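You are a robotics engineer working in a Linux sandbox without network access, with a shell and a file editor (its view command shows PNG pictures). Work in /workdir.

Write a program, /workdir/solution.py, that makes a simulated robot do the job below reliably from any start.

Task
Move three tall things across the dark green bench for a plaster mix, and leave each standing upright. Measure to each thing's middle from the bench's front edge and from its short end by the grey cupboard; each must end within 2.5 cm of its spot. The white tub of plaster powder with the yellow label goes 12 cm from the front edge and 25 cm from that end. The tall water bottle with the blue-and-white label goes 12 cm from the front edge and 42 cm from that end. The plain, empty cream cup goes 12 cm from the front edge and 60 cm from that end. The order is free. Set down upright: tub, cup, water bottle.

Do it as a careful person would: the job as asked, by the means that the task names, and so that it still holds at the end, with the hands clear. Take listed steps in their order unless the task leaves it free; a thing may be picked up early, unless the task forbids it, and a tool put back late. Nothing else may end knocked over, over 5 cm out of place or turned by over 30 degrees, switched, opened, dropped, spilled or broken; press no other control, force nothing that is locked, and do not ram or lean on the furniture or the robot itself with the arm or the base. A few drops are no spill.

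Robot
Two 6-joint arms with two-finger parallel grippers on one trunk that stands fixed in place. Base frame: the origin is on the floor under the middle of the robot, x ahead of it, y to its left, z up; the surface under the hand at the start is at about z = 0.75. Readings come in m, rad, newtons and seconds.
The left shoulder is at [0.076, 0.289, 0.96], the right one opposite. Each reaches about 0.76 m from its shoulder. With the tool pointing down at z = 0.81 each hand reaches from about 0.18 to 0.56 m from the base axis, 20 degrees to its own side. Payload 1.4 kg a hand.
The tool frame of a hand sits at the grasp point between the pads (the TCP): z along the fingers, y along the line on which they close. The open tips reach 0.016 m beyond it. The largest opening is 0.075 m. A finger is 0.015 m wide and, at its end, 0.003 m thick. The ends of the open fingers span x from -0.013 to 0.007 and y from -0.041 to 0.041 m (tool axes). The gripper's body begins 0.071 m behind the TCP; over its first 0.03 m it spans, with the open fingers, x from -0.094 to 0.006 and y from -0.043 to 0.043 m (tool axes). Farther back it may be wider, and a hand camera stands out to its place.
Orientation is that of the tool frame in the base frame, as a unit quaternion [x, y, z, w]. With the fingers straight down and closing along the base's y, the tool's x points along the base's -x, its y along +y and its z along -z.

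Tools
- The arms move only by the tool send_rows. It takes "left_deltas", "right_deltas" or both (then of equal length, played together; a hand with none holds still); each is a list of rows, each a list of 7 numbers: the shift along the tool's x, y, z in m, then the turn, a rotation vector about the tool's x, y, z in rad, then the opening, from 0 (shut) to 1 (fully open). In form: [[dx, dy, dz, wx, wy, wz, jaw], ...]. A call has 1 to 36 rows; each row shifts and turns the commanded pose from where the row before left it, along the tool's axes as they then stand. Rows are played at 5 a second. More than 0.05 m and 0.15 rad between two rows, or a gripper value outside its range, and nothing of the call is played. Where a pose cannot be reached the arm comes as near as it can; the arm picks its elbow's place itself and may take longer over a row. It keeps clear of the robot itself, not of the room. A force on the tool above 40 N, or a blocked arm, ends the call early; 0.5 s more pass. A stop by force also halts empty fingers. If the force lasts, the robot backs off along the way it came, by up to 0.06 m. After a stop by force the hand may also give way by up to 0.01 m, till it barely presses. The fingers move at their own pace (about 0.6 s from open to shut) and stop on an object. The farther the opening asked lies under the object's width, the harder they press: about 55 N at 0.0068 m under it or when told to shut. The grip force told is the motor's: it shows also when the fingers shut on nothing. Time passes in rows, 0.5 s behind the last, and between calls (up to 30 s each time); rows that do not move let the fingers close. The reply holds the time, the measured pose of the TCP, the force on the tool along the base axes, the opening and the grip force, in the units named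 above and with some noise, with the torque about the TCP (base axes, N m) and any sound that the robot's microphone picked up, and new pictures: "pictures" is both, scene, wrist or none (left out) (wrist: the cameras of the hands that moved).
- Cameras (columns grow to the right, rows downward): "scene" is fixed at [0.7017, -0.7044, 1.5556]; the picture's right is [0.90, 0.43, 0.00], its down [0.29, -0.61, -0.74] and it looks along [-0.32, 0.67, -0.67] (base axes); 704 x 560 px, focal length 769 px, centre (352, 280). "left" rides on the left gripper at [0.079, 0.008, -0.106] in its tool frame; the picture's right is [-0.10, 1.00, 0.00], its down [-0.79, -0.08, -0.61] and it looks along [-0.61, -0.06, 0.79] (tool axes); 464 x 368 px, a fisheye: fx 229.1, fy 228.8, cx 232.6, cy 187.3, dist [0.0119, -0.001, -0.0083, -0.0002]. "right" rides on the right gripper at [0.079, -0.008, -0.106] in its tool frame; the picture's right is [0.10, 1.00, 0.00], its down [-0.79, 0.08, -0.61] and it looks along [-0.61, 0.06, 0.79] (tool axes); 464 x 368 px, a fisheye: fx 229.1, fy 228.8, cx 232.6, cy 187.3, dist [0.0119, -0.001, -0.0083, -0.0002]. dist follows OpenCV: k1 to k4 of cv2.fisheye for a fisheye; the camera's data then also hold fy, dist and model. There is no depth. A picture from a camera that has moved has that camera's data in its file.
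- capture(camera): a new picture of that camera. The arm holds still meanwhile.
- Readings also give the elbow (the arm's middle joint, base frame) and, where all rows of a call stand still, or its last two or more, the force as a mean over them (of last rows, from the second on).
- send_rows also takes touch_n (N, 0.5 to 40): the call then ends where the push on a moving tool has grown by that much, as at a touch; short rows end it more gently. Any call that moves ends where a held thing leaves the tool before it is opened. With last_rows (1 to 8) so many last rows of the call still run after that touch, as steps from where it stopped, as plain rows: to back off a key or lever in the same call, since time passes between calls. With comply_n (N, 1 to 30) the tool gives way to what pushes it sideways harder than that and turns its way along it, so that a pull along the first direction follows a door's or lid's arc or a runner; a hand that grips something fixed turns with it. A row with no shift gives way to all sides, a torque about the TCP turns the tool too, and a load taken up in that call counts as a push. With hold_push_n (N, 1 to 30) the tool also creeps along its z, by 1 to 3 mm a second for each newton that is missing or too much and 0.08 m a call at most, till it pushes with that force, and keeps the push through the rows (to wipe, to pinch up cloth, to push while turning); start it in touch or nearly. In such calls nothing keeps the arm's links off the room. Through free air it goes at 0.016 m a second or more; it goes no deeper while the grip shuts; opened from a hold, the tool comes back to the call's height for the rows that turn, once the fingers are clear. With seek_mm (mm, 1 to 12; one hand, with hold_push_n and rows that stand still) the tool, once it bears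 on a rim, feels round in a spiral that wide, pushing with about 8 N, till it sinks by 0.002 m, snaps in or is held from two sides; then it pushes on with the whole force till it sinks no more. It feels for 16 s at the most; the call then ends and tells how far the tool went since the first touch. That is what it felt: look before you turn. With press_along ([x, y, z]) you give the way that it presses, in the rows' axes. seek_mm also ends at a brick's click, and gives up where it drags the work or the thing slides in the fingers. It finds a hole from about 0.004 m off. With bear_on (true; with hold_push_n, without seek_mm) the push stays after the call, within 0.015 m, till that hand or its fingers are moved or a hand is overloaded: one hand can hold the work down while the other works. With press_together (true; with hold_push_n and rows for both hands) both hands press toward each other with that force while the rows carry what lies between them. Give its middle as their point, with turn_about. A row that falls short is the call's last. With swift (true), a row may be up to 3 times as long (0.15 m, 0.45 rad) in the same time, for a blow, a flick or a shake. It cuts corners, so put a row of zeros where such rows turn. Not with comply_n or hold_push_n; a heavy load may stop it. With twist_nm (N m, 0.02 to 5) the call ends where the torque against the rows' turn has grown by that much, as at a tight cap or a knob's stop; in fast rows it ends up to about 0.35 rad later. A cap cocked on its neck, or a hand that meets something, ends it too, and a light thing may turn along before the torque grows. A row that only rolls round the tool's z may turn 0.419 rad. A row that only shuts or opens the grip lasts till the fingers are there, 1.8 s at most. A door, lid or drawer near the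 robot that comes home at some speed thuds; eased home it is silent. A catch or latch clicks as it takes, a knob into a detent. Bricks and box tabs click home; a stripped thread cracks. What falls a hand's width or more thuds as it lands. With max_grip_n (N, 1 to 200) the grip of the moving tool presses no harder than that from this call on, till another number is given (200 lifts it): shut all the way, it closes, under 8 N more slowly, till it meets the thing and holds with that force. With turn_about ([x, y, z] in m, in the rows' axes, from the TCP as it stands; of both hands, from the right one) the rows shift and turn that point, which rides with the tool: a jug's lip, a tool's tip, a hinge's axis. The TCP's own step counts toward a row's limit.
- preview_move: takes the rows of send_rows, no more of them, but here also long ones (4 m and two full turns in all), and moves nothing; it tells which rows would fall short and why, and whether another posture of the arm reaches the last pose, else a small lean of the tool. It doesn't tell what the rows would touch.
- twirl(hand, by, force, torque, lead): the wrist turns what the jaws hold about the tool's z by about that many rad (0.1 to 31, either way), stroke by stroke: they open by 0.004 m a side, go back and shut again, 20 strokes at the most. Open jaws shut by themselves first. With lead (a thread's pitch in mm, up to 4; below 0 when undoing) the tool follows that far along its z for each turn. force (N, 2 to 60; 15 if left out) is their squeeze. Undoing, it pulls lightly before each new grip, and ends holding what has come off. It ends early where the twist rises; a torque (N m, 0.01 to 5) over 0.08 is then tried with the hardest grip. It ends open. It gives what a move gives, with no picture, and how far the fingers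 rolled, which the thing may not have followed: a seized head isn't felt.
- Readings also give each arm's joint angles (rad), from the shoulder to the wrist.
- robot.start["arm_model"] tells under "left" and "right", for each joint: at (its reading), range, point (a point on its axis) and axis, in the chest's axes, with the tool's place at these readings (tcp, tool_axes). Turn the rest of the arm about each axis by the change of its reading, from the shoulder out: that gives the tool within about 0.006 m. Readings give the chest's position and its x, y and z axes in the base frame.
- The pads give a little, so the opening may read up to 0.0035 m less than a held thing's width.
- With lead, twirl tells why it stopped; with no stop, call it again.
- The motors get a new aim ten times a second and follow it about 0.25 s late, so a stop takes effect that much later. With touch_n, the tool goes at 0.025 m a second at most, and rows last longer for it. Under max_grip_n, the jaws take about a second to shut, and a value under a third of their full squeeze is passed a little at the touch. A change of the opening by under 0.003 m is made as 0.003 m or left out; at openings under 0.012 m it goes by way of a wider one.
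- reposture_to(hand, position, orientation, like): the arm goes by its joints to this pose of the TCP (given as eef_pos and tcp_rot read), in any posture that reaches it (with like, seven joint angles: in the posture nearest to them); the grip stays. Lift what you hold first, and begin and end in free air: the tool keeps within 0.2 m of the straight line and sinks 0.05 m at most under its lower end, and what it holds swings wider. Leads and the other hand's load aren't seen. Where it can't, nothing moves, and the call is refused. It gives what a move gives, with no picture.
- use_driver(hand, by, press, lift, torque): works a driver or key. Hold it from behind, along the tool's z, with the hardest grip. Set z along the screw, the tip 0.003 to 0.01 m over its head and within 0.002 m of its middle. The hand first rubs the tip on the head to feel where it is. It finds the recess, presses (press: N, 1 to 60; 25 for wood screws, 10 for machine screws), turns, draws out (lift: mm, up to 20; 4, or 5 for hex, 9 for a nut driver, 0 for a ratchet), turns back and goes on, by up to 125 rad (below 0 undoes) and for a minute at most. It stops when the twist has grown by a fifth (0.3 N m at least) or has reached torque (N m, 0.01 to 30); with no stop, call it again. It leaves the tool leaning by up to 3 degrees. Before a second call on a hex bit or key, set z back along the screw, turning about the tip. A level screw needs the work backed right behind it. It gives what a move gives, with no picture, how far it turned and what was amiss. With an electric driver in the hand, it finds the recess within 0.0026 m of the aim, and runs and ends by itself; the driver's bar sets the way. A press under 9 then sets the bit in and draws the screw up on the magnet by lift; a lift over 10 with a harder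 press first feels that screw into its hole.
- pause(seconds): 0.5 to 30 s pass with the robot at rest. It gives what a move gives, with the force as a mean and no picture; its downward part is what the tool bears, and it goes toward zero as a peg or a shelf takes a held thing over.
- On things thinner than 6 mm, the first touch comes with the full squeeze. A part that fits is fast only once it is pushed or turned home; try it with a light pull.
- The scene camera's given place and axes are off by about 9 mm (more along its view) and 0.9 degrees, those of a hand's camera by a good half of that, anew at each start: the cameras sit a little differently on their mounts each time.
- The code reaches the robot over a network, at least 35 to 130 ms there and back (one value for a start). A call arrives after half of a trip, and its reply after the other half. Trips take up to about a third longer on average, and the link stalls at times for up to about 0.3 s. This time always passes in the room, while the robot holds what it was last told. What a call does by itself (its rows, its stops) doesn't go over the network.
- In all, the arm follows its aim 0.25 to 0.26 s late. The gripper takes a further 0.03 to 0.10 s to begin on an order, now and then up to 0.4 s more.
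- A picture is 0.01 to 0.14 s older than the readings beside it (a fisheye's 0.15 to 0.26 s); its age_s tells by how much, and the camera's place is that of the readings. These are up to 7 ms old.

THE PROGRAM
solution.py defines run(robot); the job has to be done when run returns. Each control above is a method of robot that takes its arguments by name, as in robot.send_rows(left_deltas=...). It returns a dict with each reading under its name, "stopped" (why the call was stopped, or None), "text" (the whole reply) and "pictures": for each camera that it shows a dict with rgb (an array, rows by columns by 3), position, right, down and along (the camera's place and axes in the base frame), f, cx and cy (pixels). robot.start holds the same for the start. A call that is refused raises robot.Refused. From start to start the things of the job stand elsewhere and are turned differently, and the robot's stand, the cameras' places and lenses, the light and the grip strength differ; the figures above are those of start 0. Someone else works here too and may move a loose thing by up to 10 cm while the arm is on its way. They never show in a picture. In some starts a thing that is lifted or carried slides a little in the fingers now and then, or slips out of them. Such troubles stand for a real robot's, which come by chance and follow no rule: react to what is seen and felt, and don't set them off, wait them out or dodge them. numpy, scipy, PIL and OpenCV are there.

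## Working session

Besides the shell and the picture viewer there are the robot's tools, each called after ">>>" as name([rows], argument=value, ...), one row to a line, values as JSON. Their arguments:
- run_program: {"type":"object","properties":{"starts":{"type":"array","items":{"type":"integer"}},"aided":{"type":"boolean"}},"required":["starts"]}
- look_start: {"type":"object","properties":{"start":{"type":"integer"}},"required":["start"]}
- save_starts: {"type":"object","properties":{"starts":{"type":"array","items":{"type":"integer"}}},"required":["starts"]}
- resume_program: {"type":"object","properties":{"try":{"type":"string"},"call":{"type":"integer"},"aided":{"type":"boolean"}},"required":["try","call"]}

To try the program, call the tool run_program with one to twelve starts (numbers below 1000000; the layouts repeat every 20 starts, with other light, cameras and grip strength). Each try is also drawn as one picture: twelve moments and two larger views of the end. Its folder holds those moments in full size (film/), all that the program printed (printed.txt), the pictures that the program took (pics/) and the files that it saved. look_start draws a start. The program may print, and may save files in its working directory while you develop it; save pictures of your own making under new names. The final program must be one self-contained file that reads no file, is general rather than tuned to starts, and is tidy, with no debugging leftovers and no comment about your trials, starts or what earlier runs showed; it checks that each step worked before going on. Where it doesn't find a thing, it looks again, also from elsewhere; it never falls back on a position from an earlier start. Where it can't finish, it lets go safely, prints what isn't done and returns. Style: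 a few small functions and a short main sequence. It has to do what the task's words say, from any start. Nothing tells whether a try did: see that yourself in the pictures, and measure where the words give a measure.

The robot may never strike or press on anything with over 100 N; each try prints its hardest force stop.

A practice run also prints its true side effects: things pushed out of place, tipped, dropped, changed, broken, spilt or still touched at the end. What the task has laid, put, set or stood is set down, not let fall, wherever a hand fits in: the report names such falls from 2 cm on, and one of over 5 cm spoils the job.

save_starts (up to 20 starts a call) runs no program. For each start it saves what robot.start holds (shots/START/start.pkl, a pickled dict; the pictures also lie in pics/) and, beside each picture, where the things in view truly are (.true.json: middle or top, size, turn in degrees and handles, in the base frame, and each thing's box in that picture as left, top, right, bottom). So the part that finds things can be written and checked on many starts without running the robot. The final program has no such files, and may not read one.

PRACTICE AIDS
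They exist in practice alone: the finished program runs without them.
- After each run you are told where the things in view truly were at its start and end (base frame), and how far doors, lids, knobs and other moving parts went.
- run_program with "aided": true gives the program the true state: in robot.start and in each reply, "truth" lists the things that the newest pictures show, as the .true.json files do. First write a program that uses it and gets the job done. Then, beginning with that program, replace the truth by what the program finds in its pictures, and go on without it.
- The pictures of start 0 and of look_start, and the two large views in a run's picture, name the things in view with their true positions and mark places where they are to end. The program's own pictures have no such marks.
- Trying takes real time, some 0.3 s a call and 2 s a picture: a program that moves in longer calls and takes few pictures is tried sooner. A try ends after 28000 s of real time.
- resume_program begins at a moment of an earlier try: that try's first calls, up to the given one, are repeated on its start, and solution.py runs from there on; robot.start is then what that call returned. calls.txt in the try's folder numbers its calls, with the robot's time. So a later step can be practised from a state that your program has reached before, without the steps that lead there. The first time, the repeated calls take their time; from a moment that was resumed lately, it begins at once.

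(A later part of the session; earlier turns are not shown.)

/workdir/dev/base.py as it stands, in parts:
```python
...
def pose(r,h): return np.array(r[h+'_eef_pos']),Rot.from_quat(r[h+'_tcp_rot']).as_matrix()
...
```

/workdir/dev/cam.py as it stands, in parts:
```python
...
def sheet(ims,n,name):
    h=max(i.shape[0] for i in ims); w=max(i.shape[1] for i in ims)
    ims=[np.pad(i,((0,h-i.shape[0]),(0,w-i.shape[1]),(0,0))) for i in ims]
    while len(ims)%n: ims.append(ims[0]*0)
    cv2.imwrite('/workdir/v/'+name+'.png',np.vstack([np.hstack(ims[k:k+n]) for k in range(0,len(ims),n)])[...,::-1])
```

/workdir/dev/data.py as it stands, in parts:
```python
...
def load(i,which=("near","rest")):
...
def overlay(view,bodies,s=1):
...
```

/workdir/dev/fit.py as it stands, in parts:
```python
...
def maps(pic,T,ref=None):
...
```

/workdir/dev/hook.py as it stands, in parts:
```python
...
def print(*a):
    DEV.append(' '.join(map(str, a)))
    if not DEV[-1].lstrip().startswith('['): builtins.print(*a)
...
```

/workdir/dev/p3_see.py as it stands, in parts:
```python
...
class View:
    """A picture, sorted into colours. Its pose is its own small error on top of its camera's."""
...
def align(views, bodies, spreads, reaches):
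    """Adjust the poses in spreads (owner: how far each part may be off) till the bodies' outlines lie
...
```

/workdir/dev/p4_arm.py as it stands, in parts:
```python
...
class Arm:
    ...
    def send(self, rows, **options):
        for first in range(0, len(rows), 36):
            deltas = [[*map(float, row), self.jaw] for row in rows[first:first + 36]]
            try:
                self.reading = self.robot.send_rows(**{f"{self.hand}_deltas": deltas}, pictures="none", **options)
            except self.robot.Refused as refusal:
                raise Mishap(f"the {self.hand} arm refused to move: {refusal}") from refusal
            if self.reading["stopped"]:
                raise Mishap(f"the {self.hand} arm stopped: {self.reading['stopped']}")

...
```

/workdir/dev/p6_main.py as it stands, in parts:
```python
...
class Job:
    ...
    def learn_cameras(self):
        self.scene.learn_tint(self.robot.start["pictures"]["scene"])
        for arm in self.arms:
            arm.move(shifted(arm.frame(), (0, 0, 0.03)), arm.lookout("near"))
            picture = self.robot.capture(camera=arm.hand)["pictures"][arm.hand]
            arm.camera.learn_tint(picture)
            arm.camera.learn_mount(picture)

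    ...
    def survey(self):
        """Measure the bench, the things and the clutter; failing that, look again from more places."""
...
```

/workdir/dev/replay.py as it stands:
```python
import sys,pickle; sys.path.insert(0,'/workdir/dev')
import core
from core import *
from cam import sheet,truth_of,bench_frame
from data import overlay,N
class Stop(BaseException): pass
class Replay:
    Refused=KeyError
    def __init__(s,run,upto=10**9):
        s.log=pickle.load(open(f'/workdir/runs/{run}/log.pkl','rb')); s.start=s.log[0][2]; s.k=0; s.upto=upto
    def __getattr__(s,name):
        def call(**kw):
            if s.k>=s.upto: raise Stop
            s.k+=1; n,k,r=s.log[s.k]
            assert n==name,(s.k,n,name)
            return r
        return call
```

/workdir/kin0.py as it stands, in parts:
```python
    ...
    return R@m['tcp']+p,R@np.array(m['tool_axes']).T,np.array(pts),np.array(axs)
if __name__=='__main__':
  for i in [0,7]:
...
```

```bash
cd /workdir; for d in runs/008_*; do echo "== $d"; grep -v ' sight ' $d/dev.txt | cut -c1-200; done
```

```text
== runs/008_start0
[17] survey 6.4s bench [0.2286 0.4528] -89.9 [('tub', [683.3, 302.9], [0.3, 0.8]), ('bottle', [461.8, 447.6], [1.8, 0.5]), ('cup', [398.2, 85.4], [0.5, 2.7])]
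[17] plan 10.2s cup right tilt 20.0 swing 0.0 side -1 cost 0.3 [0.3145 0.0547] [ 0.3493 -0.1471] 11
[28]   picked tcp [0.3373 0.0274 0.8284] open 0.0082 F [1.3, 1.2, 1.6] gf 55.3 true [0.315 0.053 0.749] tilt 3
Starting over: the cup has slipped.
[44]   opened tcp [ 0.354  -0.0937  0.837 ] open 0.0415 F [1.1, 0.2, 1.4] gf 0.5 true [ 0.349 -0.046  0.747] tilt 10
[60] survey 8.0s bench [0.2292 0.4511] -90.0 [('tub', [682.0, 303.1], [0.1, 0.1]), ('bottle', [460.4, 447.8], [1.9, -0.4]), ('cup', [515.3, 118.5], [0.6, 0.8])]
[60] plan 12.2s cup right tilt 20.0 swing 0.0 side 1 cost 0.17 [ 0.3476 -0.0642] [ 0.349  -0.1489] 5
[70]   picked tcp [ 0.3236 -0.0467  0.8284] open 0.0082 F [-1.3, -0.3, 1.9] gf 54.8 true [ 0.346 -0.064  0.749] tilt 2
[81]   carried tcp [ 0.3271 -0.1209  0.8476] open 0.0068 F [3.5, 1.2, -2.3] gf 55.0 true [ 0.349 -0.146  0.766] tilt 5
[85]   opened tcp [ 0.3295 -0.1195  0.8307] open 0.0408 F [-1.1, -1.3, 3.1] gf 0.1 true [ 0.352 -0.147  0.75 ] tilt 0
[101] survey 8.2s bench [0.2287 0.452 ] -90.0 [('tub', [682.7, 303.1], [-0.2, 0.3]), ('bottle', [461.4, 447.9], [1.6, -0.4]), ('cup', [598.1, 123.3], [-0.0, 0.9])]
[101] plan 3.8s tub right tilt 30.0 swing 25.0 side 1 cost 0.83 [ 0.5318 -0.2307] [0.3487 0.202 ] 24
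[115]   picked tcp [ 0.5076 -0.1955  0.8213] open 0.0054 F [-0.6, -0.2, 1.9] gf 54.9 true [ 0.535 -0.231  0.749] tilt 2
[141]   carried tcp [0.3031 0.1984 0.8395] open 0.0051 F [0.9, 2.1, -0.1] gf 54.6 true [0.346 0.201 0.762] tilt 4
[144]   opened tcp [0.3057 0.2027 0.826 ] open 0.0452 F [-1.2, -1.6, 1.6] gf 0.0 true [0.347 0.202 0.75 ] tilt 0
[160] survey 6.2s bench [0.2297 0.4524] -90.0 [('tub', [246.1, 118.7], [1.4, 4.3]), ('bottle', [461.4, 448.4], [3.0, -0.1]), ('cup', [597.7, 123.1], [0.8, 1.7])]
[160] plan 0.3s bottle left tilt 65.0 swing 0.0 side 0 cost 0.61 [ 0.678  -0.0091] [0.3496 0.0324] 17
Starting over: the bottle is not where it was.
[181] survey 5.7s bench [0.2299 0.4517] -90.0 [('tub', [245.5, 118.7], [1.5, 4.1]), ('bottle', [460.8, 448.5], [3.3, -0.3]), ('cup', [597.1, 123.0], [0.7, 1.5])]
[181] plan 0.3s bottle right tilt 75.0 swing 0.0 side 0 cost 0.65 [ 0.6783 -0.0093] [0.3498 0.0316] 17
[196]   picked tcp [ 0.6716 -0.007   0.9438] open 0.0299 F [3.4, 2.0, 0.5] gf 54.9 true [ 0.675 -0.009  0.75 ] tilt 0
Starting over: the bottle is not where it was.
[206]   opened tcp [ 0.6762 -0.008   0.9382] open 0.0748 F [-0.8, -0.3, 1.6] gf 0.0 true [ 0.69  -0.002  0.75 ] tilt 0
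[222] survey 5.6s bench [0.2292 0.4519] -90.0 [('tub', [245.7, 118.8], [1.0, 4.1]), ('bottle', [454.7, 463.4], [2.6, 0.2]), ('cup', [597.4, 123.0], [0.2, 1.5])]
[222] plan 0.2s bottle left tilt 75.0 swing 0.0 side 0 cost 0.66 [ 0.6926 -0.0028] [0.3492 0.0319] 18
Starting over: the bottle is not where it was.
[243] survey 5.6s bench [0.2298 0.4518] -90.0 [('tub', [245.7, 118.8], [1.7, 4.1]), ('bottle', [454.7, 463.4], [3.4, 0.3]), ('cup', [597.2, 122.9], [1.0, 1.6])]
[243] plan 0.2s bottle right tilt 85.0 swing 0.0 side 0 cost 0.7 [ 0.6934 -0.0027] [0.35   0.0318] 18
[253]   picked tcp [0.6881 0.0018 0.9489] open 0.0303 F [-0.2, -0.3, 0.9] gf 55.1 true [ 0.69  -0.002  0.75 ] tilt 0
Starting over: the bottle is not where it was.
[265]   opened tcp [0.6925 0.002  0.9453] open 0.0745 F [-0.7, 0.4, 1.0] gf 0.1 true [ 0.712 -0.001  0.75 ] tilt 0
[281] survey 5.6s bench [0.2293 0.4528] -90.0 [('tub', [246.0, 118.8], [1.1, 4.8]), ('bottle', [453.3, 486.1], [3.4, 0.5]), ('cup', [598.3, 123.1], [0.4, 1.5])]
[281] plan 0.2s bottle left tilt 85.0 swing 0.0 side 0 cost 0.75 [ 0.7154 -0.0005] [0.3493 0.0328] 19
Starting over: the bottle is not where it was.
[302] survey 5.4s bench [0.2295 0.4525] -90.0 [('tub', [246.2, 119.0], [1.6, 4.4]), ('bottle', [453.3, 485.6], [3.2, 0.3]), ('cup', [598.0, 123.1], [0.8, 1.5])]
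The tub stands 0.4 cm from its spot.
The bottle stands 36.7 cm from its spot.
The cup stands 0.4 cm from its spot.
== runs/008_start11
[17] survey 6.6s bench [0.2767 0.4033] -89.7 [('tub', [619.2, 434.2], [2.1, 2.4]), ('bottle', [411.2, 439.1], [1.9, 3.4]), ('cup', [415.6, 217.6], [0.4, 2.8])]
[17] plan 6.3s cup right tilt 20.0 swing 0.0 side 1 cost 0.31 [ 0.4964 -0.0112] [ 0.3998 -0.1961] 10
[29]   picked tcp [0.4693 0.0206 0.8279] open 0.0076 F [1.5, -0.5, 2.7] gf 52.7 true [ 0.495 -0.012  0.749] tilt 3
[45]   carried tcp [ 0.3826 -0.1677  0.8468] open 0.0072 F [-1.5, 0.2, -3.2] gf 52.8 true [ 0.397 -0.199  0.769] tilt 4
[49]   opened tcp [ 0.3896 -0.1678  0.8245] open 0.0414 F [-1.5, -0.4, 0.9] gf 0.1 true [ 0.404 -0.202  0.75 ] tilt 0
[65] survey 7.0s bench [0.2763 0.4027] -89.7 [('tub', [619.3, 433.9], [0.9, 1.4]), ('bottle', [411.6, 439.3], [1.4, 2.0]), ('cup', [602.7, 124.6], [-0.4, 2.6])]
[65] plan 2.1s tub right tilt 50.0 swing 0.0 side 1 cost 0.7 [ 0.7129 -0.2146] [0.3974 0.1533] 19
[86]   picked tcp [ 0.7124 -0.1667  0.8303] open 0.0072 F [-2.0, -0.9, -0.5] gf 52.9 true [ 0.716 -0.214  0.75 ] tilt 0
[107]   carried tcp [0.3686 0.1792 0.8505] open 0.0072 F [-0.5, -0.3, -2.0] gf 53.0 true [0.405 0.141 0.769] tilt 1
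[112]   opened tcp [0.3774 0.1891 0.829 ] open 0.0452 F [-0.5, -0.4, 2.5] gf 0.1 true [0.415 0.153 0.75 ] tilt 0
[128] survey 6.9s bench [0.2767 0.4027] -89.8 [('tub', [247.0, 136.6], [-0.7, 3.2]), ('bottle', [411.2, 439.4], [1.7, 2.2]), ('cup', [602.9, 124.4], [-0.6, 2.3])]
[128] plan 2.5s tub left tilt 20.0 swing 0.0 side 1 cost 0.1 [0.4143 0.1562] [0.3977 0.1531] 2
[138]   picked tcp [0.4221 0.1971 0.8221] open 0.0042 F [-0.4, 1.4, 1.2] gf 52.8 true [0.415 0.151 0.749] tilt 3
[148]   carried tcp [0.4094 0.1991 0.8395] open 0.0042 F [3.8, -2.1, -2.1] gf 53.1 true [0.402 0.154 0.765] tilt 3
[152]   opened tcp [0.4122 0.1983 0.8223] open 0.0448 F [-0.3, 0.3, 0.4] gf 0.0 true [0.405 0.152 0.75 ] tilt 0
[168] survey 6.4s bench [0.2771 0.4023] -89.8 [('tub', [247.9, 126.9], [-0.1, 2.9]), ('bottle', [410.7, 439.2], [1.8, 2.3]), ('cup', [602.8, 124.3], [-0.3, 2.0])]
[168] plan 0.2s bottle right tilt 75.0 swing 0.0 side 0 cost 0.62 [ 0.7178 -0.0067] [ 0.3987 -0.0172] 17
[188]   picked tcp [0.7091 0.0009 0.9615] open 0.03 F [6.4, 2.7, 0.6] gf 53.2 true [ 0.716 -0.008  0.75 ] tilt 1
Starting over: the bottle is not where it was.
[201]   opened tcp [0.7149 0.0007 0.9428] open 0.0745 F [0.1, 0.9, 1.5] gf 0.0 true [ 0.734 -0.003  0.75 ] tilt 0
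[217] survey 5.9s bench [0.2764 0.4026] -89.8 [('tub', [247.9, 127.0], [-0.5, 3.3]), ('bottle', [404.6, 457.2], [1.4, 3.0]), ('cup', [603.0, 124.5], [-0.5, 2.2])]
[217] plan 0.1s bottle right tilt 85.0 swing 0.0 side 0 cost 0.69 [ 0.7354 -0.    ] [ 0.3982 -0.0168] 18
[234]   picked tcp [0.7249 0.0074 0.9582] open 0.03 F [-0.5, -0.1, 0.5] gf 52.8 true [ 0.733 -0.002  0.75 ] tilt 0
Starting over: the bottle is not where it was.
[244]   opened tcp [0.7309 0.0068 0.9524] open 0.0749 F [-0.7, 0.0, 1.6] gf 0.0 true [0.751 0.005 0.75 ] tilt 0
[260] survey 5.6s bench [0.2768 0.403 ] -89.8 [('tub', [248.1, 126.9], [-0.3, 3.4]), ('bottle', [396.9, 474.6], [2.1, 3.0]), ('cup', [603.1, 124.3], [-0.3, 2.4])]
Not done: there is no clear way to move anything.
== runs/008_start2
   [1] !! None ['left hand out of reach, approached as far as the arm can: row 1 (row 1: joint 4 at its end (1 is at the shoulder); short by 0.028 m and 0.0 rad)']
Not done: the left hand did not get where it was sent.
== runs/008_start3
[17] survey 6.4s bench [0.2229 0.4539] -89.7 [('tub', [634.0, 335.8], [-2.1, 2.6]), ('bottle', [477.4, 435.9], [-1.8, 2.7]), ('cup', [456.2, 243.2], [-2.6, 2.9])]
[17] plan 10.0s cup right tilt 20.0 swing 0.0 side 1 cost 0.28 [ 0.4684 -0.0011] [ 0.3459 -0.1455] 8
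Starting over: the cup is not where it was.
[38] survey 5.2s bench [0.2238 0.4529] -89.8 [('tub', [633.5, 335.7], [-2.0, 1.8]), ('bottle', [476.7, 435.7], [-1.6, 2.0]), ('cup', [381.5, 303.2], [-2.5, 2.7])]
[38] plan 8.7s tub right tilt 30.0 swing 0.0 side -1 cost 0.6 [ 0.562  -0.1792] [0.3448 0.2034] 20
[51]   picked tcp [ 0.5713 -0.2249  0.8225] open 0.0052 F [-2.2, -0.2, 2.0] gf 54.4 true [ 0.566 -0.181  0.749] tilt 2
[75]   carried tcp [0.3806 0.1788 0.839 ] open 0.0052 F [1.9, 2.4, -0.8] gf 53.7 true [0.35  0.198 0.759] tilt 2
[79]   opened tcp [0.3829 0.1844 0.8246] open 0.0452 F [-2.9, -4.1, 0.8] gf 0.1 true [0.354 0.204 0.75 ] tilt 0
[95] survey 7.2s bench [0.2247 0.4526] -89.8 [('tub', [244.8, 125.3], [-3.2, 4.2]), ('bottle', [475.9, 435.8], [-0.9, 2.1]), ('cup', [380.8, 302.9], [-2.1, 2.8])]
[95] plan 2.2s cup right tilt 40.0 swing 0.0 side 1 cost 0.46 [0.5289 0.0728] [ 0.3467 -0.147 ] 12
[105]   picked tcp [0.5133 0.0978 0.8328] open 0.0084 F [-1.1, -0.4, 1.3] gf 54.0 true [0.533 0.074 0.75 ] tilt 1
[121]   carried tcp [ 0.3325 -0.1238  0.8516] open 0.0084 F [-0.5, 0.7, -3.3] gf 54.2 true [ 0.348 -0.152  0.77 ] tilt 1
[125]   opened tcp [ 0.3411 -0.1184  0.8345] open 0.0412 F [-0.8, -1.4, 2.1] gf 0.0 true [ 0.354 -0.149  0.75 ] tilt 0
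[141] survey 6.6s bench [0.2248 0.4522] -89.8 [('tub', [244.5, 125.5], [-2.9, 4.1]), ('bottle', [475.6, 436.2], [-0.5, 2.0]), ('cup', [599.7, 125.0], [-2.3, 1.9])]
[141] plan 0.4s bottle left tilt 65.0 swing 0.0 side 0 cost 0.59 [ 0.6625 -0.022 ] [0.3461 0.0326] 16
[157]   picked tcp [ 0.659  -0.0231  0.9623] open 0.0302 F [0.0, 1.0, 1.1] gf 54.1 true [ 0.663 -0.025  0.75 ] tilt 1
[178]   carried tcp [0.3252 0.0549 0.9719] open 0.0302 F [-0.3, -0.7, -4.0] gf 54.0 true [0.33  0.057 0.76 ] tilt 1
[182]   opened tcp [0.3312 0.0481 0.9543] open 0.075 F [-0.4, -0.9, 0.8] gf 0.1 true [0.347 0.044 0.75 ] tilt 0
[198] survey 6.6s bench [0.225  0.4504] -89.9 [('tub', [245.0, 125.6], [-3.0, 1.6]), ('bottle', [404.4, 118.0], [-3.2, 2.1]), ('cup', [598.9, 124.9], [-2.9, 0.7])]
The tub stands 0.7 cm from its spot.
The bottle stands 1.6 cm from its spot.
The cup stands 0.5 cm from its spot.
== runs/008_start5
[17] survey 6.4s bench [0.2362 0.3514] -90.4 [('tub', [611.6, 126.0], [2.7, -2.1]), ('bottle', [449.3, 416.2], [5.1, -4.0]), ('cup', [477.3, 125.7], [3.4, -1.8])]
[17] plan 15.5s tub right tilt 20.0 swing 25.0 side 1 cost 1.43 [ 0.3577 -0.2611] [0.3544 0.1005] 26
[27]   picked tcp [ 0.3279 -0.2289  0.8228] open 0.005 F [-0.5, 0.8, 2.6] gf 57.1 true [ 0.355 -0.259  0.749] tilt 3
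[52]   carried tcp [0.3097 0.1037 0.8398] open 0.005 F [-1.9, -3.8, -1.6] gf 57.2 true [0.35  0.105 0.763] tilt 3
[55]   opened tcp [0.3111 0.1059 0.825 ] open 0.045 F [-0.5, 0.4, -0.3] gf 0.2 true [0.353 0.107 0.75 ] tilt 0
[71] survey 5.8s bench [0.2358 0.3497] -90.4 [('tub', [241.9, 123.1], [4.4, 0.0]), ('bottle', [448.3, 416.8], [5.7, -4.2]), ('cup', [475.7, 125.8], [3.6, -1.8])]
[71] plan 3.9s cup right tilt 20.0 swing 0.0 side -1 cost 0.2 [ 0.3586 -0.1268] [ 0.352  -0.2511] 7
[81]   picked tcp [ 0.3666 -0.1553  0.8315] open 0.0071 F [0.3, -1.3, 1.4] gf 56.6 true [ 0.353 -0.124  0.749] tilt 3
[91]   carried tcp [ 0.3551 -0.2845  0.85  ] open 0.0068 F [3.0, -0.3, -2.1] gf 57.1 true [ 0.353 -0.251  0.767] tilt 4
[95]   opened tcp [ 0.3547 -0.285   0.8311] open 0.0409 F [0.5, 0.8, -0.3] gf 0.2 true [ 0.353 -0.248  0.75 ] tilt 0
[111] survey 6.0s bench [0.2353 0.3485] -90.4 [('tub', [241.3, 123.4], [4.0, -0.6]), ('bottle', [447.1, 416.7], [4.9, -4.4]), ('cup', [596.9, 124.4], [2.6, -1.3])]
[111] plan 0.4s bottle right tilt 55.0 swing 0.0 side 0 cost 0.53 [ 0.6489 -0.1014] [ 0.3525 -0.0723] 16
[132]   picked tcp [ 0.6411 -0.0993  0.9498] open 0.0301 F [-0.5, 0.3, -0.5] gf 56.6 true [ 0.644 -0.097  0.75 ] tilt 0
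Starting over: something on the bench seems to have been moved.
[144]   opened tcp [ 0.5488 -0.1019  0.949 ] open 0.0747 F [1.1, 1.1, 0.8] gf 0.1 true [ 0.559 -0.097  0.75 ] tilt 0
[160] survey 5.8s bench [0.2348 0.3496] -90.3 [('tub', [242.4, 123.4], [4.0, -0.4]), ('bottle', [448.7, 331.1], [4.6, -3.8]), ('cup', [598.6, 124.7], [3.5, -1.6])]
[160] plan 0.8s bottle right tilt 45.0 swing 0.0 side 0 cost 0.4 [ 0.5636 -0.1008] [ 0.3526 -0.071 ] 11
[174]   picked tcp [ 0.5566 -0.0989  0.9541] open 0.0301 F [-3.0, -1.0, -0.2] gf 57.0 true [ 0.559 -0.097  0.75 ] tilt 0
Starting over: the bottle is not where it was.
[188]   opened tcp [ 0.4454 -0.1057  0.9541] open 0.075 F [0.1, 0.6, 0.1] gf 0.3 true [ 0.455 -0.101  0.75 ] tilt 0
[204] survey 5.5s bench [0.2355 0.3495] -90.3 [('tub', [242.3, 123.2], [4.3, -0.6]), ('bottle', [451.8, 225.5], [4.2, -2.7]), ('cup', [598.2, 124.2], [3.1, -1.5])]
[204] plan 0.6s bottle left tilt 45.0 swing 0.0 side 0 cost 0.3 [ 0.4582 -0.1037] [ 0.3529 -0.0712] 6
[219]   picked tcp [ 0.4621 -0.0905  0.9554] open 0.0301 F [-1.5, 0.8, 1.1] gf 56.8 true [ 0.455 -0.101  0.75 ] tilt 1
[230]   carried tcp [ 0.3483 -0.0665  0.9766] open 0.0301 F [2.0, -2.9, 0.2] gf 56.6 true [ 0.338 -0.079  0.771] tilt 1
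[235]   opened tcp [ 0.3493 -0.0699  0.9494] open 0.0747 F [0.5, 0.0, 1.6] gf 0.0 true [ 0.342 -0.086  0.75 ] tilt 0
[251] survey 5.9s bench [0.2358 0.3482] -90.4 [('tub', [241.8, 123.0], [4.2, -1.4]), ('bottle', [434.7, 112.2], [3.1, -1.3]), ('cup', [597.4, 124.2], [2.9, -2.0])]
[251] plan 0.6s bottle left tilt 45.0 swing 0.0 side 0 cost 0.2 [ 0.3451 -0.0873] [ 0.3529 -0.0726] 2
[263]   picked tcp [ 0.3515 -0.0718  0.9532] open 0.0301 F [-1.5, 1.9, 0.6] gf 56.2 true [ 0.343 -0.085  0.75 ] tilt 1
[275]   carried tcp [ 0.349  -0.0675  0.9731] open 0.0301 F [0.7, -0.7, -1.5] gf 56.2 true [ 0.341 -0.08   0.769] tilt 1
[279]   opened tcp [ 0.3508 -0.0706  0.95  ] open 0.0744 F [0.7, 0.1, 0.7] gf 0.1 true [ 0.345 -0.087  0.75 ] tilt 0
[295] survey 5.6s bench [0.2354 0.3479] -90.3 [('tub', [241.7, 123.3], [4.2, -1.5]), ('bottle', [435.2, 115.9], [3.7, -1.0]), ('cup', [597.2, 124.1], [2.8, -2.0])]
The tub stands 0.9 cm from its spot.
The bottle stands 1.6 cm from its spot.
The cup stands 0.5 cm from its spot.
== runs/008_start8
[17] survey 6.5s bench [0.1835 0.3549] -90.3 [('tub', [719.6, 261.8], [1.9, -0.9]), ('bottle', [491.2, 301.0], [4.1, -0.7]), ('cup', [482.4, 114.0], [2.3, 0.0])]
[17] plan 14.6s cup right tilt 20.0 swing 0.0 side -1 cost 0.27 [ 0.2953 -0.128 ] [ 0.3007 -0.2456] 7
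[27]   picked tcp [ 0.3054 -0.1547  0.8293] open 0.0068 F [0.3, 1.4, 2.1] gf 57.2 true [ 0.294 -0.126  0.75 ] tilt 2
[38]   carried tcp [ 0.3026 -0.2791  0.8473] open 0.0068 F [2.7, 1.0, -2.4] gf 56.5 true [ 0.303 -0.245  0.767] tilt 3
[42]   opened tcp [ 0.3062 -0.278   0.8292] open 0.0408 F [-1.7, -0.4, 1.4] gf 0.1 true [ 0.305 -0.243  0.75 ] tilt 0
[58] survey 7.9s bench [0.1839 0.3566] -90.3 [('tub', [720.6, 261.1], [1.2, -0.4]), ('bottle', [492.5, 300.7], [3.9, -0.4]), ('cup', [598.5, 125.7], [1.4, 0.5])]
[58] plan 4.5s tub right tilt 30.0 swing 25.0 side 1 cost 2.16 [ 0.4412 -0.3654] [0.3025 0.106 ] 25
[69]   picked tcp [ 0.4277 -0.3299  0.8244] open 0.0053 F [-1.0, 0.6, 1.9] gf 56.9 true [ 0.442 -0.365  0.749] tilt 2
[93]   carried tcp [0.2583 0.1067 0.8459] open 0.0053 F [-0.3, -0.7, -0.2] gf 56.7 true [0.303 0.103 0.768] tilt 2
[97]   opened tcp [0.2625 0.1158 0.8273] open 0.0453 F [0.7, -1.3, 2.6] gf 0.0 true [0.307 0.109 0.75 ] tilt 0
[113] survey 7.7s bench [0.1849 0.3537] -90.3 [('tub', [241.1, 127.0], [3.5, 2.8]), ('bottle', [489.9, 299.9], [3.9, -1.1]), ('cup', [596.3, 125.3], [1.6, -0.3])]
[113] plan 0.9s bottle right tilt 45.0 swing 0.0 side 0 cost 0.39 [ 0.4819 -0.1381] [ 0.3024 -0.0671] 10
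[129]   picked tcp [ 0.4764 -0.1417  0.954 ] open 0.03 F [-2.7, -0.4, 0.1] gf 56.9 true [ 0.478 -0.137  0.75 ] tilt 0
[144]   carried tcp [ 0.3022 -0.0658  0.9737] open 0.03 F [2.0, 0.6, -0.1] gf 57.7 true [ 0.306 -0.065  0.768] tilt 0
[148]   opened tcp [ 0.3015 -0.0648  0.9473] open 0.0747 F [-0.2, -1.5, -0.3] gf 0.0 true [ 0.308 -0.063  0.75 ] tilt 0
[164] survey 7.1s bench [0.1841 0.3528] -90.4 [('tub', [240.9, 127.0], [2.2, 1.9]), ('bottle', [414.1, 128.4], [1.2, 0.6]), ('cup', [596.5, 125.6], [0.1, -1.7])]
The tub stands 1.1 cm from its spot.
The bottle stands 1.0 cm from its spot.
The cup stands 0.7 cm from its spot.
```

```bash
cd /workdir; grep -E 'sight|Starting' runs/008_start0/dev.txt | cut -c1-150 | sed -n '1,14p;24,50p'; echo; grep -E 'sight|Starting' runs/008_start3/dev.txt | cut -c1-150 | tail -8; python3 - <<'E'
import pickle
for r in ('008_start0','008_start3'):
    log=pickle.load(open(f'/workdir/runs/{r}/log.pkl','rb'))
    print([(k,kw['camera'][0]) for k,(n,kw,r) in enumerate(log) if n=='capture' and (28<k<44 or 140<k<206)])
E
```

```text
[22]   sight [0.3161 0.0497 0.7524] d [1.6, -5.0, 2.4] [54] true [0.314 0.052 0.75 ] 0 open 0.0411
[24]   sight [0.3164 0.0492 0.7528] d [0.3, -0.5, 0.4] [52] true [0.314 0.052 0.75 ] 0 open 0.0411
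[26]   sight [0.3156 0.0488 0.7523] d [-0.8, -0.4, -0.6] [48] true [0.314 0.052 0.75 ] 0 open 0.0411
[33]   sight [0.313  0.0489 0.7736] d [-2.3, 3.8, 3.7] [41] true [0.314 0.049 0.768] 3 open 0.0082
[42]   sight [ 0.3538 -0.0429  0.7518] d [-5.0, 4.8, -23.8] [48] true [ 0.355 -0.041  0.75 ] 3 open 0.0044
Starting over: the cup has slipped.
[65]   sight [ 0.348  -0.0677  0.7522] d [0.4, -3.6, 2.2] [53] true [ 0.347 -0.065  0.75 ] 0 open 0.0411
[67]   sight [ 0.3475 -0.0679  0.752 ] d [-0.4, -0.2, -0.2] [52] true [ 0.347 -0.065  0.75 ] 0 open 0.0411
[69]   sight [ 0.3469 -0.0682  0.7516] d [-0.7, -0.3, -0.4] [48] true [ 0.347 -0.065  0.75 ] 0 open 0.0411
[75]   sight [ 0.3491 -0.0703  0.7741] d [4.1, -3.1, 3.0] [43] true [ 0.347 -0.067  0.77 ] 3 open 0.0078
[80]   sight [ 0.3522 -0.1501  0.7711] d [6.1, -5.4, 1.5] [43] true [ 0.349 -0.145  0.766] 5 open 0.0068
[106]   sight [ 0.5305 -0.2312  0.7491] d [-1.4, -0.5, -0.9] [56] true [ 0.532 -0.231  0.75 ] 0 open 0.0449
[111]   sight [ 0.5302 -0.2311  0.7494] d [-0.3, 0.1, 0.4] [51] true [ 0.532 -0.231  0.75 ] 0 open 0.0449
[114]   sight [ 0.5297 -0.23    0.7488] d [-0.4, 1.1, -0.6] [46] true [ 0.532 -0.231  0.75 ] 0 open 0.0449
Starting over: the bottle is not where it was.
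Starting over: the bottle is not where it was.
[248]   sight [0.6908 0.0018 0.7473] d [-2.6, 4.5, -2.7] [35] true [ 0.69  -0.003  0.75 ] 0 open 0.0748
[250]   sight [0.6895 0.0013 0.746 ] d [-1.3, -0.5, -1.3] [34] true [ 0.69  -0.003  0.75 ] 0 open 0.0748
[252]   sight [0.6888 0.0008 0.7444] d [-0.8, -0.4, -1.6] [29] true [ 0.69  -0.003  0.75 ] 0 open 0.0748
Starting over: the bottle is not where it was.
Starting over: the bottle is not where it was.

[120]   sight [ 0.3475 -0.1443  0.7714] d [4.7, 3.8, -0.7] [37] true [ 0.349 -0.148  0.769] 1 open 0.0084
[146]   sight [ 0.6568 -0.0236  0.76  ] d [-5.7, -1.6, 10.0] [51] true [ 0.663 -0.024  0.75 ] 0 open 0.075
[150]   sight [ 0.6577 -0.0241  0.7613] d [0.9, -0.4, 1.2] [51] true [ 0.663 -0.024  0.75 ] 0 open 0.075
[155]   sight [ 0.6592 -0.0223  0.7593] d [1.5, 1.8, -2.0] [38] true [ 0.663 -0.024  0.75 ] 0 open 0.075
[162]   sight [ 0.6822 -0.0375  0.7857] d [26.0, -16.1, 8.5] [21] true [ 0.661 -0.024  0.767] 1 open 0.0302
[167]   sight [ 0.5571 -0.0209  0.7811] d [21.4, -16.1, 9.2] [20] true [ 0.541 -0.003  0.762] 1 open 0.0302
[171]   sight [ 0.4595 -0.0097  0.7795] d [20.4, -19.9, 9.0] [20] true [0.445 0.011 0.761] 1 open 0.0302
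[177]   sight [0.3432 0.0339 0.7762] d [19.7, -22.1, 8.7] [20] true [0.33  0.057 0.759] 1 open 0.0302
[(31, 's'), (32, 'l'), (33, 'r'), (40, 's'), (41, 'l'), (42, 'r'), (149, 'l'), (151, 'l'), (153, 'l'), (155, 'r'), (157, 'r'), (159, 'r'), (160, 's'), (162, 's'), (163, 'r'), (165, 'l'), (170, 'l'), (172, 'l'), (174, 'l'), (176, 'r'), (178, 'r'), (180, 'r'), (181, 's'), (183, 's'), (184, 'l'), (186, 'r'), (188, 'r'), (190, 'r'), (199, 's'), (200, 'l'), (201, 'r')]
[(29, 'l'), (31, 'l'), (33, 'r'), (35, 'r'), (37, 'r'), (38, 's'), (40, 's'), (41, 'l'), (43, 'r'), (141, 's'), (143, 's'), (144, 'r'), (146, 'l'), (150, 'l'), (155, 'l'), (160, 's'), (161, 'r'), (162, 'l'), (165, 's'), (166, 'r'), (167, 'l'), (169, 's'), (170, 'r'), (171, 'l'), (175, 's'), (176, 'r'), (177, 'l'), (187, 'l'), (189, 'l'), (191, 'l'), (193, 'r'), (195, 'r'), (197, 'r'), (198, 's')]
```

```bash
cd /workdir; cat > t14.py <<'E'
import sys; sys.path.insert(0,'dev')
from replay import *
ims=[]
for a in sys.argv[1:]:
    if 'start' in a: r=Replay(a); continue
    n,kw,rep=r.log[int(a)]; p=rep['pictures'][kw['camera']]['rgb']; ims.append(cv2.resize(p,(464,368),interpolation=cv2.INTER_AREA))
    if kw['camera']!='scene': print(a,p[160:200,200:260].reshape(-1,3).min(0))
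sheet(ims,4,'a')
E
python3 t14.py 008_start0 42 165 190 201 008_start3 146 155 162 177; python3 - <<'E'
import pickle
log=pickle.load(open(f'/workdir/runs/008_start0/log.pkl','rb'))
for k in list(range(33,45))+list(range(196,207)):
    n,kw,r=log[k]
    if n!='capture': print(k,len(kw['right_deltas']),r['time_s'],r['right_eef_pos'],r['right_tcp_rot'],r['right_ft_force'],r['right_opening'],r['right_grasp_force'],r['stopped'])
E
```

```text
42 [36 36 33]
165 [64 66 65]
190 [ 9 21 36]
201 [0 1 7]
146 [53 48 43]
155 [12 19 27]
162 [0 0 1]
177 [0 0 1]
34 12 51.4 [0.3767, -0.0703, 0.8521] [-0.364, 0.914, 0.072, 0.164] [3.2, 2.9, -1.4] 0.0044 54.9 None
35 4 52.8 [0.3761, -0.0714, 0.8519] [-0.362, 0.914, 0.072, 0.167] [1.4, 1.4, 1.8] 0.0044 54.6 None
36 3 54.0 [0.3761, -0.0719, 0.8516] [-0.362, 0.914, 0.071, 0.167] [2.0, 1.8, 5.5] 0.0044 54.7 None
37 3 55.1 [0.3762, -0.0721, 0.8511] [-0.362, 0.915, 0.07, 0.167] [0.1, 0.5, 8.5] 0.0044 54.6 None
38 3 56.3 [0.376, -0.0732, 0.851] [-0.362, 0.915, 0.067, 0.166] [-1.5, -0.5, 9.1] 0.0044 55.1 None
39 3 57.4 [0.3759, -0.0735, 0.8507] [-0.363, 0.915, 0.066, 0.166] [0.3, 1.0, 11.6] 0.0044 55.0 None
43 6 59.5 [0.3752, -0.074, 0.8507] [-0.364, 0.915, 0.065, 0.165] [-0.1, -0.1, 7.4] 0.0044 55.0 None
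44 4 61.1 [0.3575, -0.0932, 0.8338] [-0.363, 0.924, 0.036, 0.11] [1.1, 0.2, 1.4] 0.0415 0.5 None
196 5 277.9 [0.6763, -0.0072, 0.9443] [-0.2, 0.779, 0.108, 0.585] [3.4, 2.0, 0.5] 0.0299 54.9 None
197 4 279.3 [0.6738, -0.0083, 0.9534] [-0.201, 0.785, 0.106, 0.576] [-0.1, -0.1, -2.7] 0.0299 54.6 None
198 3 280.4 [0.6753, -0.0081, 0.9661] [-0.2, 0.78, 0.108, 0.584] [0.0, -0.4, -3.0] 0.0299 54.9 None
202 6 282.4 [0.6778, -0.0077, 0.969] [-0.197, 0.771, 0.11, 0.595] [3.2, 1.9, -0.3] 0.0299 55.3 None
203 6 284.2 [0.678, -0.0082, 0.9584] [-0.196, 0.769, 0.11, 0.599] [-0.2, 0.6, 2.1] 0.0299 55.4 None
204 6 286.0 [0.6789, -0.0091, 0.9438] [-0.195, 0.766, 0.111, 0.602] [2.5, 2.4, 1.8] 0.0299 55.0 None
205 6 287.7 [0.6807, -0.008, 0.9436] [-0.193, 0.759, 0.112, 0.612] [-0.3, 0.0, 3.8] 0.0299 55.2 None
206 4 289.5 [0.6809, -0.0082, 0.9389] [-0.193, 0.76, 0.112, 0.61] [-0.8, -0.3, 1.6] 0.0748 0.0 None
```

View /workdir/v/a.png

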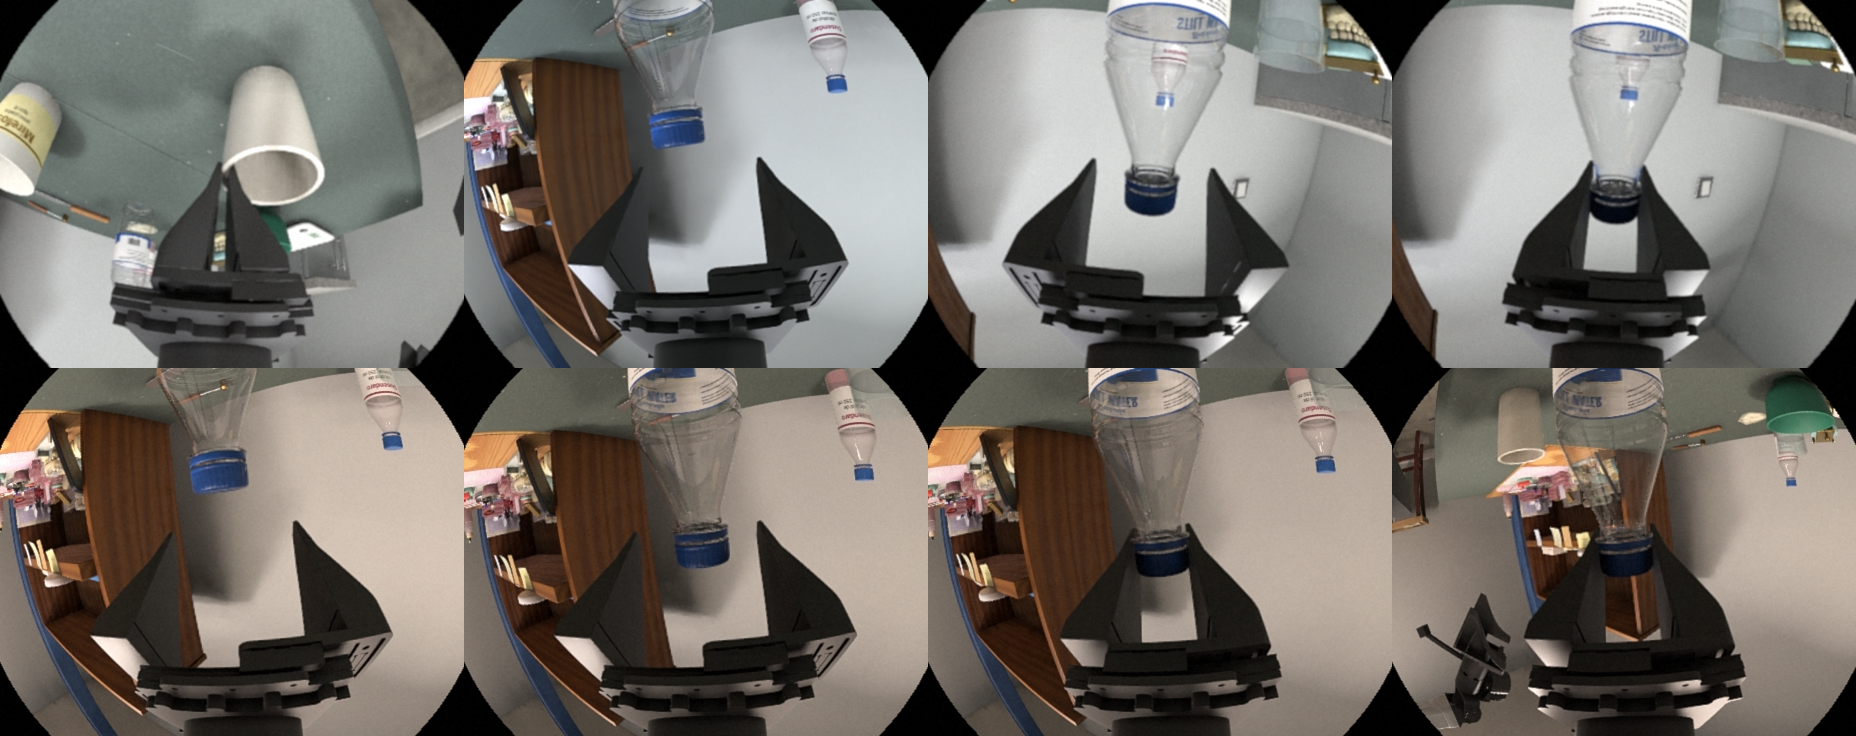

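```bash
cd /workdir; cat > t16.py <<'E'
import sys; sys.path.insert(0,'dev')
from replay import *
def prepared(run,k):
    """job with cameras calibrated from the last survey before call k"""
    r=Replay(run); job=Job(r); job.learn_cameras(); log=r.log
    ends=[j for j in range(13,k) if log[j][0]=='capture' and log[j][1]['camera']=='scene' and all(log[j-1-2*q][0]=='capture' and log[j-2-2*q][0]=='send_rows' for q in range(6))]
    for e in sorted({ends[0],ends[-1]}):
        cams={'scene':job.scene,**{a.hand:a.camera for a in job.arms}}
        views=[View(cams[log[j][1]['camera']],log[j][2]['pictures'][log[j][1]['camera']]) for j in [*range(e-11,e,2),e]]
        job.gather_views=lambda l:views; job.survey()
    return r,job
if __name__=='__main__':
    r,job=prepared('008_start0',165); arm=job.arms[0]; t=job.things[1]
    v=View(arm.camera,r.log[165][2]['pictures']['left']); print(arm.camera.tint,arm.camera.pose)
    ims=[overlay(v,[t],2)]
    th=replace(t,pose=t.pose.copy())
    for reach in (30,20,12,6,4):
        print(list(align([v],[th],{th:(.02,.02,.01,.015,.015,0)},(reach,)).values()),th.pose)
    ims.append(overlay(v,[th],2)); ims.append(np.dstack([cv2.resize(np.nan_to_num(v.maps['blue'],nan=.3)*255,None,fx=2,fy=2)]*3).astype(np.uint8))
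    sheet([i[:400,200:700] for i in ims],3,'a')
E
python3 t16.py
```

```text
[-0.1014 -0.0217  4.8895] [0.0032 0.003  0.0051 0.0338 0.0361 0.0421]
[np.int64(0)] [ 0.6782 -0.0107  0.7533  0.0002 -0.0001  0.    ]
[np.int64(4)] [ 0.6737 -0.0195  0.7524  0.0015 -0.0015  0.    ]
[np.int64(11)] [ 0.678  -0.0212  0.753   0.0036  0.0001  0.    ]
[np.int64(10)] [ 0.6784 -0.0204  0.7528  0.0092 -0.0004  0.    ]
[np.int64(11)] [ 0.682  -0.0208  0.7525  0.0158 -0.0003  0.    ]
```

View /workdir/v/a.png

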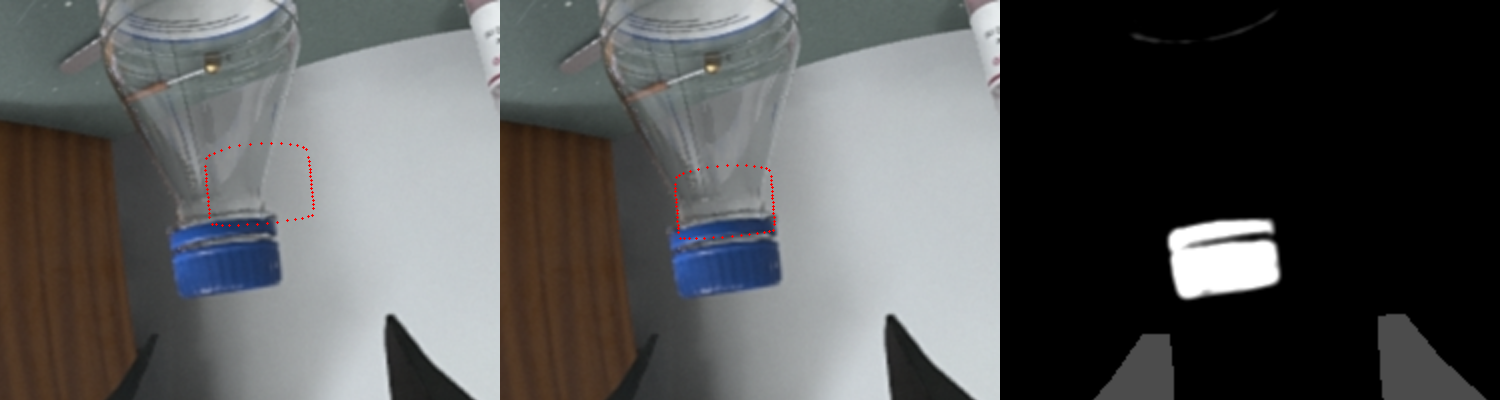

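```bash
cd /workdir; cat > dev/exp2.py <<'E'
import numpy as np
from scipy.spatial.transform import Rotation
def run(robot):
    r=robot.start
    def show(r):
        t=[t for c in ('scene','left') for t in robot.capture(camera=c)['truth'] if NAME in t['name']][0]
        z=Rotation.from_quat(r['right_tcp_rot']).apply([0,0,1])
        print(r['time_s'],r['right_eef_pos'],round(np.degrees(np.arccos(-z[2])),1),r['right_ft_force'],r['stopped'],t['centre'],t['foot_top_z'],t['tilt'])
    show(r)
    down=Rotation.from_quat(r['right_tcp_rot']).inv().apply([0,0,-1]).tolist()
    for k in range(N):
        r=robot.send_rows(right_deltas=[[0]*7]*5,press_along=down,pictures='none',**OPT); show(r)
    r=robot.send_rows(right_deltas=[[0]*6+[JAW]]*4,pictures='none'); show(r)
E
(cat dev/exp2.py; echo "NAME='water bottle';N=5;JAW=1;OPT=dict(hold_push_n=1)") > solution.py
```

```text
(no output)
```

>>> resume_program(try="runs/008_start0", call=198, aided=true)

```text
start 0: the program ran to its end; ended at 291 s after 20 calls; force stops 0; side effects: none; picture: runs/009_start0/film.png
truly, at the start (base frame, m): plaster tub middle [0.532, -0.231, 0.795], turned -90.0 degrees; workbench top [0.595, -0.29, 0.75], turned -90.0 degrees; instrument cup middle [0.314, 0.052, 0.798], turned 36.0 degrees; water bottle middle [0.675, -0.009, 0.856], turned 168.0 degrees; green mixing bowl middle [0.53, 0.16, 0.788], turned -90.0 degrees; kitchen scale tare button middle [0.494, 0.275, 0.769], slid to -0.0 (shut 0.0, open 0.002); lid middle [0.675, -0.009, 0.96], turned 168.0 degrees; top bench drawer unit drawer middle [0.499, 0.15, 0.636], slid to 0.0 (shut 0.0, open 0.495); articulator upper arm middle [0.651, 0.21, 0.804], turned to -0.0 degrees (shut 0.0, open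 115.0); kitchen scale middle [0.58, 0.33, 0.759], turned -90.0 degrees; brass hinge articulator middle [0.665, 0.21, 0.785], turned -90.0 degrees; water beaker middle [0.69, 0.13, 0.798], turned -90.0 degrees; yellow note middle [0.692, -0.532, 1.027], turned -90.0 degrees
truly, at the end (base frame, m): plaster tub middle [0.347, 0.202, 0.795], turned -31.0 degrees; workbench top [0.595, -0.29, 0.75], turned -90.0 degrees; instrument cup middle [0.352, -0.147, 0.798], turned -19.0 degrees; water bottle middle [0.69, -0.002, 0.856], turned 168.0 degrees; lid middle [0.69, -0.002, 0.96], turned 168.0 degrees; water beaker middle [0.69, 0.13, 0.798], turned -90.0 degrees; plaster mixing spatula middle [0.79, -0.127, 0.755], turned -90.0 degrees; blue bottle cap middle [0.89, 0.11, 0.903], turned -90.0 degrees; articulator upper arm middle [0.651, 0.21, 0.804], turned to -0.0 degrees (shut 0.0, open 115.0); green mixing bowl middle [0.53, 0.16, 0.788], turned -90.0 degrees; alcohol bottle middle [0.89, 0.11, 0.829], turned -90.0 degrees; brass hinge articulator middle [0.665, 0.21, 0.785], turned -90.0 degrees; brass flame snuffer middle [0.88, -0.179, 0.756], turned -90.0 degrees; kitchen scale tare button middle [0.494, 0.275, 0.769], slid to -0.0 (shut 0.0, open 0.002); top bench drawer unit drawer middle [0.499, 0.15, 0.636], slid to 0.0 (shut 0.0, open 0.495); black phone middle [0.713, -0.38, 0.829], turned -46.0 degrees
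truly, parts that move: kitchen scale tare button slides from 0 (shut) to 2 (open) mm: -0 at the start, -0 to -0 on the way, -0 at the end; top bench drawer unit drawer slides from 0 (shut) to 495 (open) mm: 0 at the start, 0 to 0 on the way, 0 at the end; articulator upper arm turns from 0 (shut) to 115 (open) degrees: -0 at the start, -0 to -0 on the way, -0 at the end; second bench drawer unit drawer slides from 0 (shut) to 495 (open) mm: 0 at the start, 0 to 0 on the way, 0 at the end
280.4 [0.6755, -0.0082, 0.9662] 72.8 [-0.5, -0.5, -2.8] None [0.673, -0.01, 0.878] [0.771, 0.985] 0
282.1 [0.6773, -0.0066, 0.9693] 74.3 [-3.5, -2.1, 0.0] None [0.677, -0.008, 0.883] [0.775, 0.99] 1
283.8 [0.6784, -0.0065, 0.9659] 74.9 [0.7, 0.4, 2.7] None [0.679, -0.007, 0.879] [0.771, 0.987] 2
285.6 [0.6784, -0.0064, 0.951] 74.9 [0.0, 0.1, 1.9] None [0.679, -0.007, 0.864] [0.757, 0.972] 2
287.3 [0.6799, -0.0053, 0.9437] 75.5 [0.2, 0.0, 1.9] None [0.682, -0.005, 0.857] [0.749, 0.966] 2
288.9 [0.6816, -0.0047, 0.9435] 76.5 [-0.2, 0.9, 2.3] None [0.684, -0.004, 0.858] [0.749, 0.966] 3
290.9 [0.6817, -0.005, 0.943] 76.4 [-1.9, 0.2, 1.2] None [0.69, -0.002, 0.857] [0.75, 0.963] 0
```

```bash
cd /workdir; cat > solution.py <<'E'
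import numpy as np
from scipy.spatial.transform import Rotation
def run(robot):
    r=robot.start
    def show(s,r):
        t=[t for t in robot.capture(camera='scene')['truth'] if 'water bottle' in t['name']][0]
        z=Rotation.from_quat(r['right_tcp_rot']).apply([0,0,1])
        print(s,r['time_s'],r['right_eef_pos'],round(np.degrees(np.arccos(-z[2])),1),r['right_ft_force'],r['stopped'],t['centre'],t['foot_top_z'],t['tilt'])
    show('start',r)
    down=Rotation.from_quat(r['right_tcp_rot']).inv().apply([0,0,-1])
    r=robot.send_rows(right_deltas=[[0]*7]*8,pictures='none'); show('still',r)
    r=robot.send_rows(right_deltas=[[0]*7]*8,comply_n=30,pictures='none'); show('comply30',r)
    for k in range(7):
        r=robot.send_rows(right_deltas=[[*(down*.003).tolist(),0,0,0,0]]*2+[[0]*7]*2,pictures='none'); show('down6',r)
    r=robot.send_rows(right_deltas=[[0]*7]*8,comply_n=1,pictures='none'); show('comply1',r)
    r=robot.send_rows(right_deltas=[[0]*6+[1]]*4,pictures='none'); show('open',r)
E
```

```text
(no output)
```

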